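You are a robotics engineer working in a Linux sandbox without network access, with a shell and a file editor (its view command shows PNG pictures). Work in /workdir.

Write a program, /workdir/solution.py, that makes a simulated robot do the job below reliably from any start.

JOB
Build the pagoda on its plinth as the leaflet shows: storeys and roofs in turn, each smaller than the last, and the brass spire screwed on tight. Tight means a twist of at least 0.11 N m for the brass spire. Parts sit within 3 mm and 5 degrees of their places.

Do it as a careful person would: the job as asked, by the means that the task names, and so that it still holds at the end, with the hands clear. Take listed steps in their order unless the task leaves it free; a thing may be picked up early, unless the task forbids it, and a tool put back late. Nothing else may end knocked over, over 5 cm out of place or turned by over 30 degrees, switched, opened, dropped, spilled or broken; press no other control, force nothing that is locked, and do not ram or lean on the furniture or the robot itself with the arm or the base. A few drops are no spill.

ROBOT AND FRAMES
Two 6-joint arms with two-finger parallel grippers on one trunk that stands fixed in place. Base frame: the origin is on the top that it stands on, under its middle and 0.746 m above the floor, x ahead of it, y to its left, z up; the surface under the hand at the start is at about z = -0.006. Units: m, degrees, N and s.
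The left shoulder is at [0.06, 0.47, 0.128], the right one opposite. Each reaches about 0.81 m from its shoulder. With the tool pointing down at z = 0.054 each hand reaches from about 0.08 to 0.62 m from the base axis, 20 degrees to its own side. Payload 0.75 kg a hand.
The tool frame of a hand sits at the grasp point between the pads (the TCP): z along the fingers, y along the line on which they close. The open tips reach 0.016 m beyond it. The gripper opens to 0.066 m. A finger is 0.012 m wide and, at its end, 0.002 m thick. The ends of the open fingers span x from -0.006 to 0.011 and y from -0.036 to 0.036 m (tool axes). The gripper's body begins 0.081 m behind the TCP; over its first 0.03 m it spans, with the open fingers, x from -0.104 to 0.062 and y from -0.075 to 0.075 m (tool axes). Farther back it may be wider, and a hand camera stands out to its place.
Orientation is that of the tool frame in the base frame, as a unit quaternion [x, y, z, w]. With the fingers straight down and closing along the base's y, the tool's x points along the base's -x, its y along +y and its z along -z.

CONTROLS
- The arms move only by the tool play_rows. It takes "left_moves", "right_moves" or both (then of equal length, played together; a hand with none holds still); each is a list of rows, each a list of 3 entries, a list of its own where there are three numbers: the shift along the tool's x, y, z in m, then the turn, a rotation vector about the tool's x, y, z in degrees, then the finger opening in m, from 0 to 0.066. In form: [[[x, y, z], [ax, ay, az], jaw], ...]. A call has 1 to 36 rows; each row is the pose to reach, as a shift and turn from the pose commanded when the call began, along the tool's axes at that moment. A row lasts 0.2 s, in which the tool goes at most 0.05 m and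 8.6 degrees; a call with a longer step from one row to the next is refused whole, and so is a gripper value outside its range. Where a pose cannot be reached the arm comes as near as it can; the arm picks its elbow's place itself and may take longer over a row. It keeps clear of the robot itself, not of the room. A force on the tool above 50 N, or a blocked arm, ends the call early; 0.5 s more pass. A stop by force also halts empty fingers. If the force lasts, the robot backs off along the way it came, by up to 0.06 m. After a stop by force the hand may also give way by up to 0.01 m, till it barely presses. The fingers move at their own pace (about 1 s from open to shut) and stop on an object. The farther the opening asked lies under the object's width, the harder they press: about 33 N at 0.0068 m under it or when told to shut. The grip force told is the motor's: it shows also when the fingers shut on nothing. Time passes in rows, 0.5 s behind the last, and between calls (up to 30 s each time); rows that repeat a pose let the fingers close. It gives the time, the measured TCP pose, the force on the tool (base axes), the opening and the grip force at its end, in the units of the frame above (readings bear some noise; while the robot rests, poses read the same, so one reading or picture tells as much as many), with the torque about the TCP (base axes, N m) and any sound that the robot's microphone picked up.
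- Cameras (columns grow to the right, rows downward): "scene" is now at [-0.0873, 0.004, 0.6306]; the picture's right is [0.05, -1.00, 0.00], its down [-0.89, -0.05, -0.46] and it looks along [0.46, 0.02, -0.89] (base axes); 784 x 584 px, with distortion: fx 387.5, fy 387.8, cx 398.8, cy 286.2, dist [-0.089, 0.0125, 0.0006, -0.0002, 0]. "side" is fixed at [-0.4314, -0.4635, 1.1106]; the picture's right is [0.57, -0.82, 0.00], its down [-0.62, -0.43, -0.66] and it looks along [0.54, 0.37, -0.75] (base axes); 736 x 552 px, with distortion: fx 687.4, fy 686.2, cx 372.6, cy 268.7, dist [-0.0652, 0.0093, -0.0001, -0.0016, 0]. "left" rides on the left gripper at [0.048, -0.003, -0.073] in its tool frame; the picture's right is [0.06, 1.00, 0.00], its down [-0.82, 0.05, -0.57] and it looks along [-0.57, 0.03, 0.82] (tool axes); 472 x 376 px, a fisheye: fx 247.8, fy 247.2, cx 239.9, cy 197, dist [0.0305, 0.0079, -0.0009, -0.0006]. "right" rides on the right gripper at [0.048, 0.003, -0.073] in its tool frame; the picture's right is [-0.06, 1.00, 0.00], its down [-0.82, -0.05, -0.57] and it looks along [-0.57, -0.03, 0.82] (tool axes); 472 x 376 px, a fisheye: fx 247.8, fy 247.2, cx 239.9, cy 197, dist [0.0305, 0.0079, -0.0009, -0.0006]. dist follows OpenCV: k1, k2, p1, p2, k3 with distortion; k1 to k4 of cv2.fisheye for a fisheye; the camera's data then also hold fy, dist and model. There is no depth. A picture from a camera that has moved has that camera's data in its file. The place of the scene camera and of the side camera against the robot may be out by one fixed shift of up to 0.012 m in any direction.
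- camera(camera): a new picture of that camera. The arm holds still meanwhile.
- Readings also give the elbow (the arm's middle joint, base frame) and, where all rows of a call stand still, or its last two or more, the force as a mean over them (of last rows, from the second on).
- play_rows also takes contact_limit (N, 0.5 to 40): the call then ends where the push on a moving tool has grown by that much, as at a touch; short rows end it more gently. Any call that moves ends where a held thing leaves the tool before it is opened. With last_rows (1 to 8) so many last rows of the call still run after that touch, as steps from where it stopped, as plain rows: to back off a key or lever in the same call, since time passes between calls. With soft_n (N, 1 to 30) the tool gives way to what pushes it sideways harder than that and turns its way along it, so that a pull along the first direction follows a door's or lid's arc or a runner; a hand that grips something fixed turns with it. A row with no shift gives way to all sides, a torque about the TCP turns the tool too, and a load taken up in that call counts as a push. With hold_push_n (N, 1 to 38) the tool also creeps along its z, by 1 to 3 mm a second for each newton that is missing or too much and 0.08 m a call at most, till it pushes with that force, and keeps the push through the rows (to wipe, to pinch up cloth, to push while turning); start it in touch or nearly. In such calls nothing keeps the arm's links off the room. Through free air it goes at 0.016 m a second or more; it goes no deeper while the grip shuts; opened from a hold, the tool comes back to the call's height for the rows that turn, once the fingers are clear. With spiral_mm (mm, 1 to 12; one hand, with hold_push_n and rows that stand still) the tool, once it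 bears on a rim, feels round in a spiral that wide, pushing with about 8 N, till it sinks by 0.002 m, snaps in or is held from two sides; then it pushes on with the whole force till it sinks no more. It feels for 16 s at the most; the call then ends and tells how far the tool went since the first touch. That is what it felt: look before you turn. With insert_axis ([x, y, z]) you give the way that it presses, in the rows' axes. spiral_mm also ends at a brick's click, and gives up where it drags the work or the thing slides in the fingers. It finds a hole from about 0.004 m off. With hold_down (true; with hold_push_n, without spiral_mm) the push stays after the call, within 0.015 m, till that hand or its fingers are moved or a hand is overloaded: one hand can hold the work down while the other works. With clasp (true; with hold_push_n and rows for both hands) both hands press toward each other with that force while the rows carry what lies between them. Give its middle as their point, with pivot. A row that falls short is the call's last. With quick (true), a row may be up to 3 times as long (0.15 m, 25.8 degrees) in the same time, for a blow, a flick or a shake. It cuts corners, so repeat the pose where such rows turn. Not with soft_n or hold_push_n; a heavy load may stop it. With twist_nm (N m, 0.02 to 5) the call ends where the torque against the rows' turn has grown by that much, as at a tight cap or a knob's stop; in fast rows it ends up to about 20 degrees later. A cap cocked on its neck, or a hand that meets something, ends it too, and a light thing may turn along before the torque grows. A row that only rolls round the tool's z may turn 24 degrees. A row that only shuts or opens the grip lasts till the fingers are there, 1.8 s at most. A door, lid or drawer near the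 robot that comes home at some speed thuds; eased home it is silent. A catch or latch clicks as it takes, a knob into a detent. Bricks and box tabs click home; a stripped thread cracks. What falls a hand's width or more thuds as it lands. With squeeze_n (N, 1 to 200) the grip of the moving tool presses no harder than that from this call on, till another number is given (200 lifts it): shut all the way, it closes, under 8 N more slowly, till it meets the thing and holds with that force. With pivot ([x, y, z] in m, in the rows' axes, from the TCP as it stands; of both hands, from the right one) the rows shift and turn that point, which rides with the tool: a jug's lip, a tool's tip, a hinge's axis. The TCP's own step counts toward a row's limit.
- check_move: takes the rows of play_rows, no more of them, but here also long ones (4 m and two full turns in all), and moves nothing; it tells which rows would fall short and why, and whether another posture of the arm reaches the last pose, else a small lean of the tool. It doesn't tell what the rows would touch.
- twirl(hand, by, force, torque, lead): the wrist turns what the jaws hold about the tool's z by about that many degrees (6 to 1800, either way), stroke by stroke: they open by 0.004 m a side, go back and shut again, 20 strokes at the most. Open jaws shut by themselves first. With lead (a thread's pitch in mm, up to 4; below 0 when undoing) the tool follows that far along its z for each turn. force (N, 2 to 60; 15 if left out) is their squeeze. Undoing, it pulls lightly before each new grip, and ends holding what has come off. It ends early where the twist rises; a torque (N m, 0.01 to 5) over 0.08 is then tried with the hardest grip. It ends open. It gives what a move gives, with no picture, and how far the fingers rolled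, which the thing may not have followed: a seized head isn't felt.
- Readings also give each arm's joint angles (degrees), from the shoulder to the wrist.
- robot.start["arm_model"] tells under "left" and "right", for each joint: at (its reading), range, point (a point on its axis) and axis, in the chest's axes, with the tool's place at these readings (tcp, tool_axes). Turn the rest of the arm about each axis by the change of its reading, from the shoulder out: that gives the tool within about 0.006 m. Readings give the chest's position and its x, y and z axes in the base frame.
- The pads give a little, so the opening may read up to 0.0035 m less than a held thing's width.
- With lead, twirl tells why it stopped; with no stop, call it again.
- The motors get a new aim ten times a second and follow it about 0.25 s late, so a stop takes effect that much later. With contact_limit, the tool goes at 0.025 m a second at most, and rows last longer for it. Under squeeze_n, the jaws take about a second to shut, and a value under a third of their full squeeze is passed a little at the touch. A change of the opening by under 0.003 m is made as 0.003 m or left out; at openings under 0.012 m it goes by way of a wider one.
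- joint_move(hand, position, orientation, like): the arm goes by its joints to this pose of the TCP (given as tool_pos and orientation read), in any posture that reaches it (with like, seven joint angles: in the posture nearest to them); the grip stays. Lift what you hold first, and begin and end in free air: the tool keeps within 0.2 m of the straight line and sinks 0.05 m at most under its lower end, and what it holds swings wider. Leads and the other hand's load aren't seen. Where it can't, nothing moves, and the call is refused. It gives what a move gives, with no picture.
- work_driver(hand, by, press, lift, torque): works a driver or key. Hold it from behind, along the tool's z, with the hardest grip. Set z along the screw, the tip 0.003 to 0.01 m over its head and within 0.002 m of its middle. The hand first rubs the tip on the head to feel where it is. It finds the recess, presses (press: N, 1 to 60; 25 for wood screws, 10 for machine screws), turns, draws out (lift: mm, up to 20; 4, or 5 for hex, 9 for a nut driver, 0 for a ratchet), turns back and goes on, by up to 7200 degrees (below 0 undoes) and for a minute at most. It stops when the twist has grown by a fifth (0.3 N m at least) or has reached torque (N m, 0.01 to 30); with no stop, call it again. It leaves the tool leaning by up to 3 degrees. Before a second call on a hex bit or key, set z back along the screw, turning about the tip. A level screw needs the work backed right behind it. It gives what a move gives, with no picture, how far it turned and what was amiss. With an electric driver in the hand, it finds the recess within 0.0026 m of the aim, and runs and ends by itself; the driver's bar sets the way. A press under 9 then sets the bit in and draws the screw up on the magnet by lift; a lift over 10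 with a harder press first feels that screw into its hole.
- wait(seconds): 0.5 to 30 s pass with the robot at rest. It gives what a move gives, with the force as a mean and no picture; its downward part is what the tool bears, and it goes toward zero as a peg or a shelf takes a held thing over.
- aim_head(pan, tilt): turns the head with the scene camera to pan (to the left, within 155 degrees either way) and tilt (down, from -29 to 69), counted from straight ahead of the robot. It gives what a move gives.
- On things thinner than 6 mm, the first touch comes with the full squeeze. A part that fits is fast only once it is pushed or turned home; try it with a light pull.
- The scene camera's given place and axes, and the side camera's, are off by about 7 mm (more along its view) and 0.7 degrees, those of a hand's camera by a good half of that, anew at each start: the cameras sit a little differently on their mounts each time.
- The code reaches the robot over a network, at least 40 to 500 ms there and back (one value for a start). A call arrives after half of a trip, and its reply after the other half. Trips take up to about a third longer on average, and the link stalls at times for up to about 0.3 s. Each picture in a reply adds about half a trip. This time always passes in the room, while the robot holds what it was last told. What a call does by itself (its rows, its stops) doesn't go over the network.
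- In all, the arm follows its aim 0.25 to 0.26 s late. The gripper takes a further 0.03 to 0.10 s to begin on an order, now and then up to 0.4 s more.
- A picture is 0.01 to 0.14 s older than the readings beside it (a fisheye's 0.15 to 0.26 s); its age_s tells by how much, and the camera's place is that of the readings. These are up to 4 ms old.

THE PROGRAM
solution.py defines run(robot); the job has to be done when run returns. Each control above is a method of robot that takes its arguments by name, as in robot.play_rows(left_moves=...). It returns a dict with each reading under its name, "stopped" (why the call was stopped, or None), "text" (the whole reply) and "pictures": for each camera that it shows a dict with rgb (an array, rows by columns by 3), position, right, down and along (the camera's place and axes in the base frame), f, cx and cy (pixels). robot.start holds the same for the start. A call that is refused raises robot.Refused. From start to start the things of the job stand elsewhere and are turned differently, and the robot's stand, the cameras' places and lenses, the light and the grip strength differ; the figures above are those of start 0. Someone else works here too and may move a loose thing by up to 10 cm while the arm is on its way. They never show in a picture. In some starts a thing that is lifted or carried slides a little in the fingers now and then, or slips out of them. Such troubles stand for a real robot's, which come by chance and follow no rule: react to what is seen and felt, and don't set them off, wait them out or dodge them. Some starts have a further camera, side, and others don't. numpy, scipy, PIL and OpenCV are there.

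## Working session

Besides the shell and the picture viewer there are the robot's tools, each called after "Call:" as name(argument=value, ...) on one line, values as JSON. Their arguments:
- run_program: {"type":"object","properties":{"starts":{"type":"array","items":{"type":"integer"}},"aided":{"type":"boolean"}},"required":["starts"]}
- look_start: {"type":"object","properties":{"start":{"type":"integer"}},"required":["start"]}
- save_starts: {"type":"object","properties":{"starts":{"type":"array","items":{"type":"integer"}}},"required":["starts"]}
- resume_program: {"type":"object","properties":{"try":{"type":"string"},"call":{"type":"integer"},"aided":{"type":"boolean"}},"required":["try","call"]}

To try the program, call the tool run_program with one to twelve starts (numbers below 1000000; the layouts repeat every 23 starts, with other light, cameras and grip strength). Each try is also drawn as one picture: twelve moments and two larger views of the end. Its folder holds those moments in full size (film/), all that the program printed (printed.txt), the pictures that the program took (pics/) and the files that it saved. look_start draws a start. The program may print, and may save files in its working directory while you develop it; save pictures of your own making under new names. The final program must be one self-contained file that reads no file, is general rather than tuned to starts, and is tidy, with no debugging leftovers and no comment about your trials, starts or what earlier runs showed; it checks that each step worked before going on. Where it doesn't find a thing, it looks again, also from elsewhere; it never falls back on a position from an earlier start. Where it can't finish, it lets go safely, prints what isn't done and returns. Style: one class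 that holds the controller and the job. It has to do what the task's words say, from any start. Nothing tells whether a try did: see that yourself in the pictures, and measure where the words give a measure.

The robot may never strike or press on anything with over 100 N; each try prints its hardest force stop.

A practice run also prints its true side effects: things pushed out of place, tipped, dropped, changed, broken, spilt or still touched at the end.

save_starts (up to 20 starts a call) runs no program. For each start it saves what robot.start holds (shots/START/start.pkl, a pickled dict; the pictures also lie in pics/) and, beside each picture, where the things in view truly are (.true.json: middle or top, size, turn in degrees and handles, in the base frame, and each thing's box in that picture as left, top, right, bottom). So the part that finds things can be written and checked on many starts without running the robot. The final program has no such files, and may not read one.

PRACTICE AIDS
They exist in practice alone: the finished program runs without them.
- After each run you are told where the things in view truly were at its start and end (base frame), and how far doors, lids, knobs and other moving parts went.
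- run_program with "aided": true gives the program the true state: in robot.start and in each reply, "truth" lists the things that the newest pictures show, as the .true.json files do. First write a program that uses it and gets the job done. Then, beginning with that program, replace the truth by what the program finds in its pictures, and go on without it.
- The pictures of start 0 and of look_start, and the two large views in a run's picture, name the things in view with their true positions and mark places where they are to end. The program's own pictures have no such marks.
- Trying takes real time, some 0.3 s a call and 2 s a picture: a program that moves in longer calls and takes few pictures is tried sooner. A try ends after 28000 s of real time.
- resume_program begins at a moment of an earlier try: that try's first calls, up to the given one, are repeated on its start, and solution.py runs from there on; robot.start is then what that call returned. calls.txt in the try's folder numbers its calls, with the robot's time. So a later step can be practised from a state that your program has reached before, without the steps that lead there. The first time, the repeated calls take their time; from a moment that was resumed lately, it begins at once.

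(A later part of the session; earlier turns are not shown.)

View /workdir/runs/063_start431/film.png

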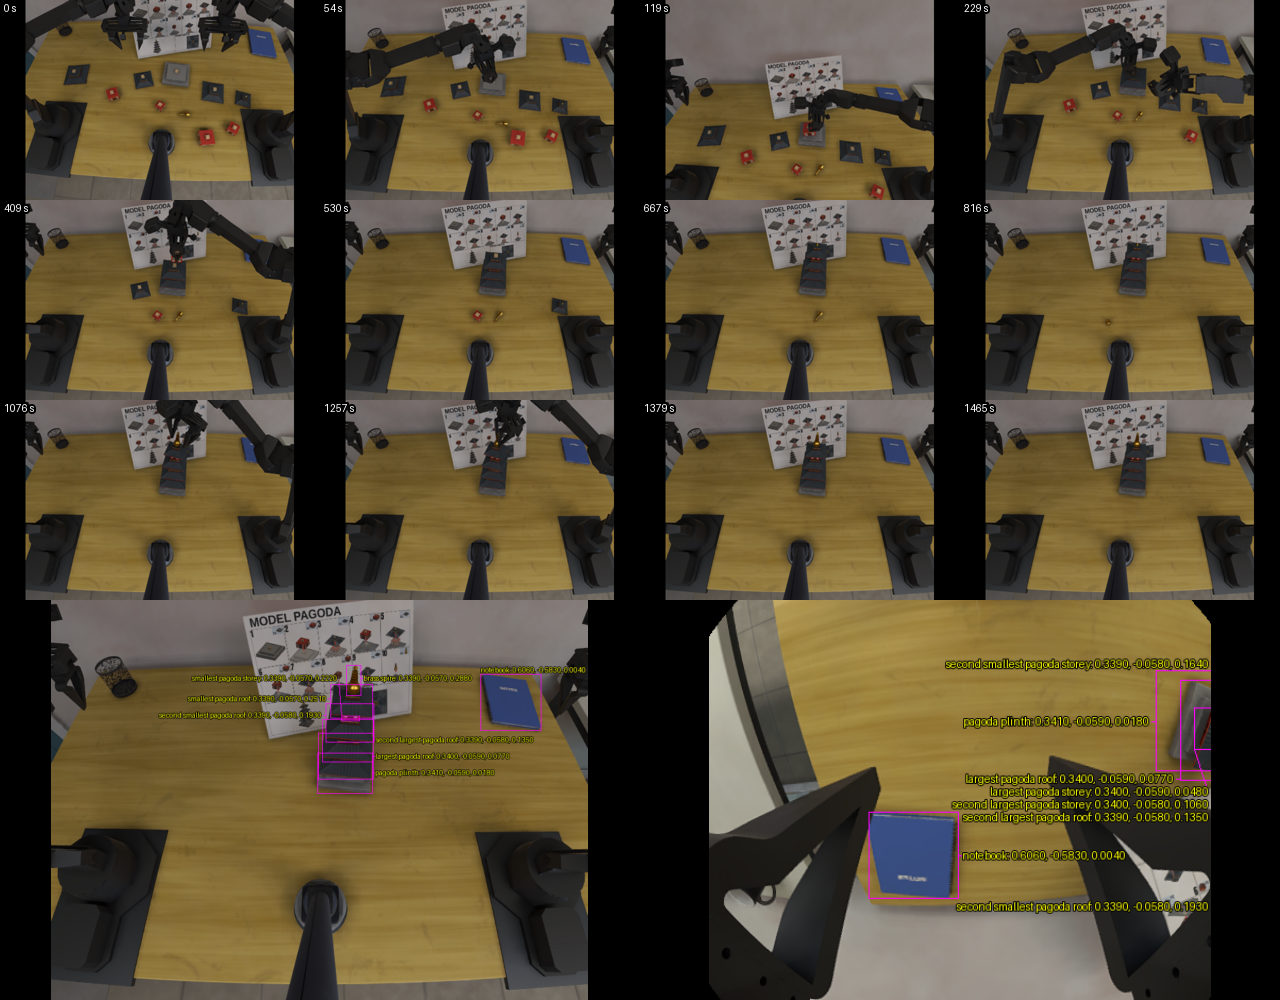

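View /workdir/runs/062_start413/film.png

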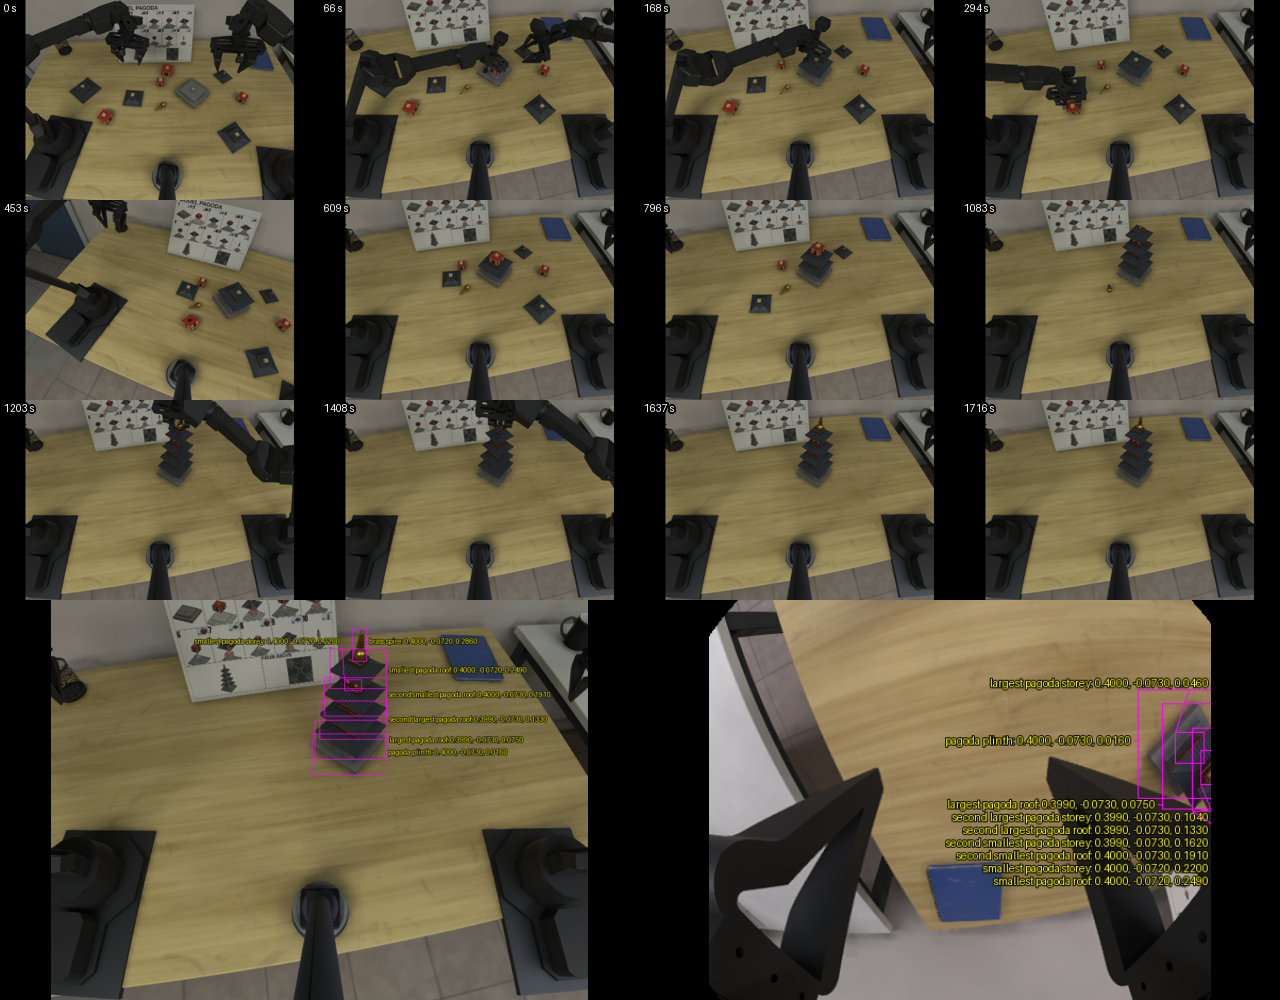

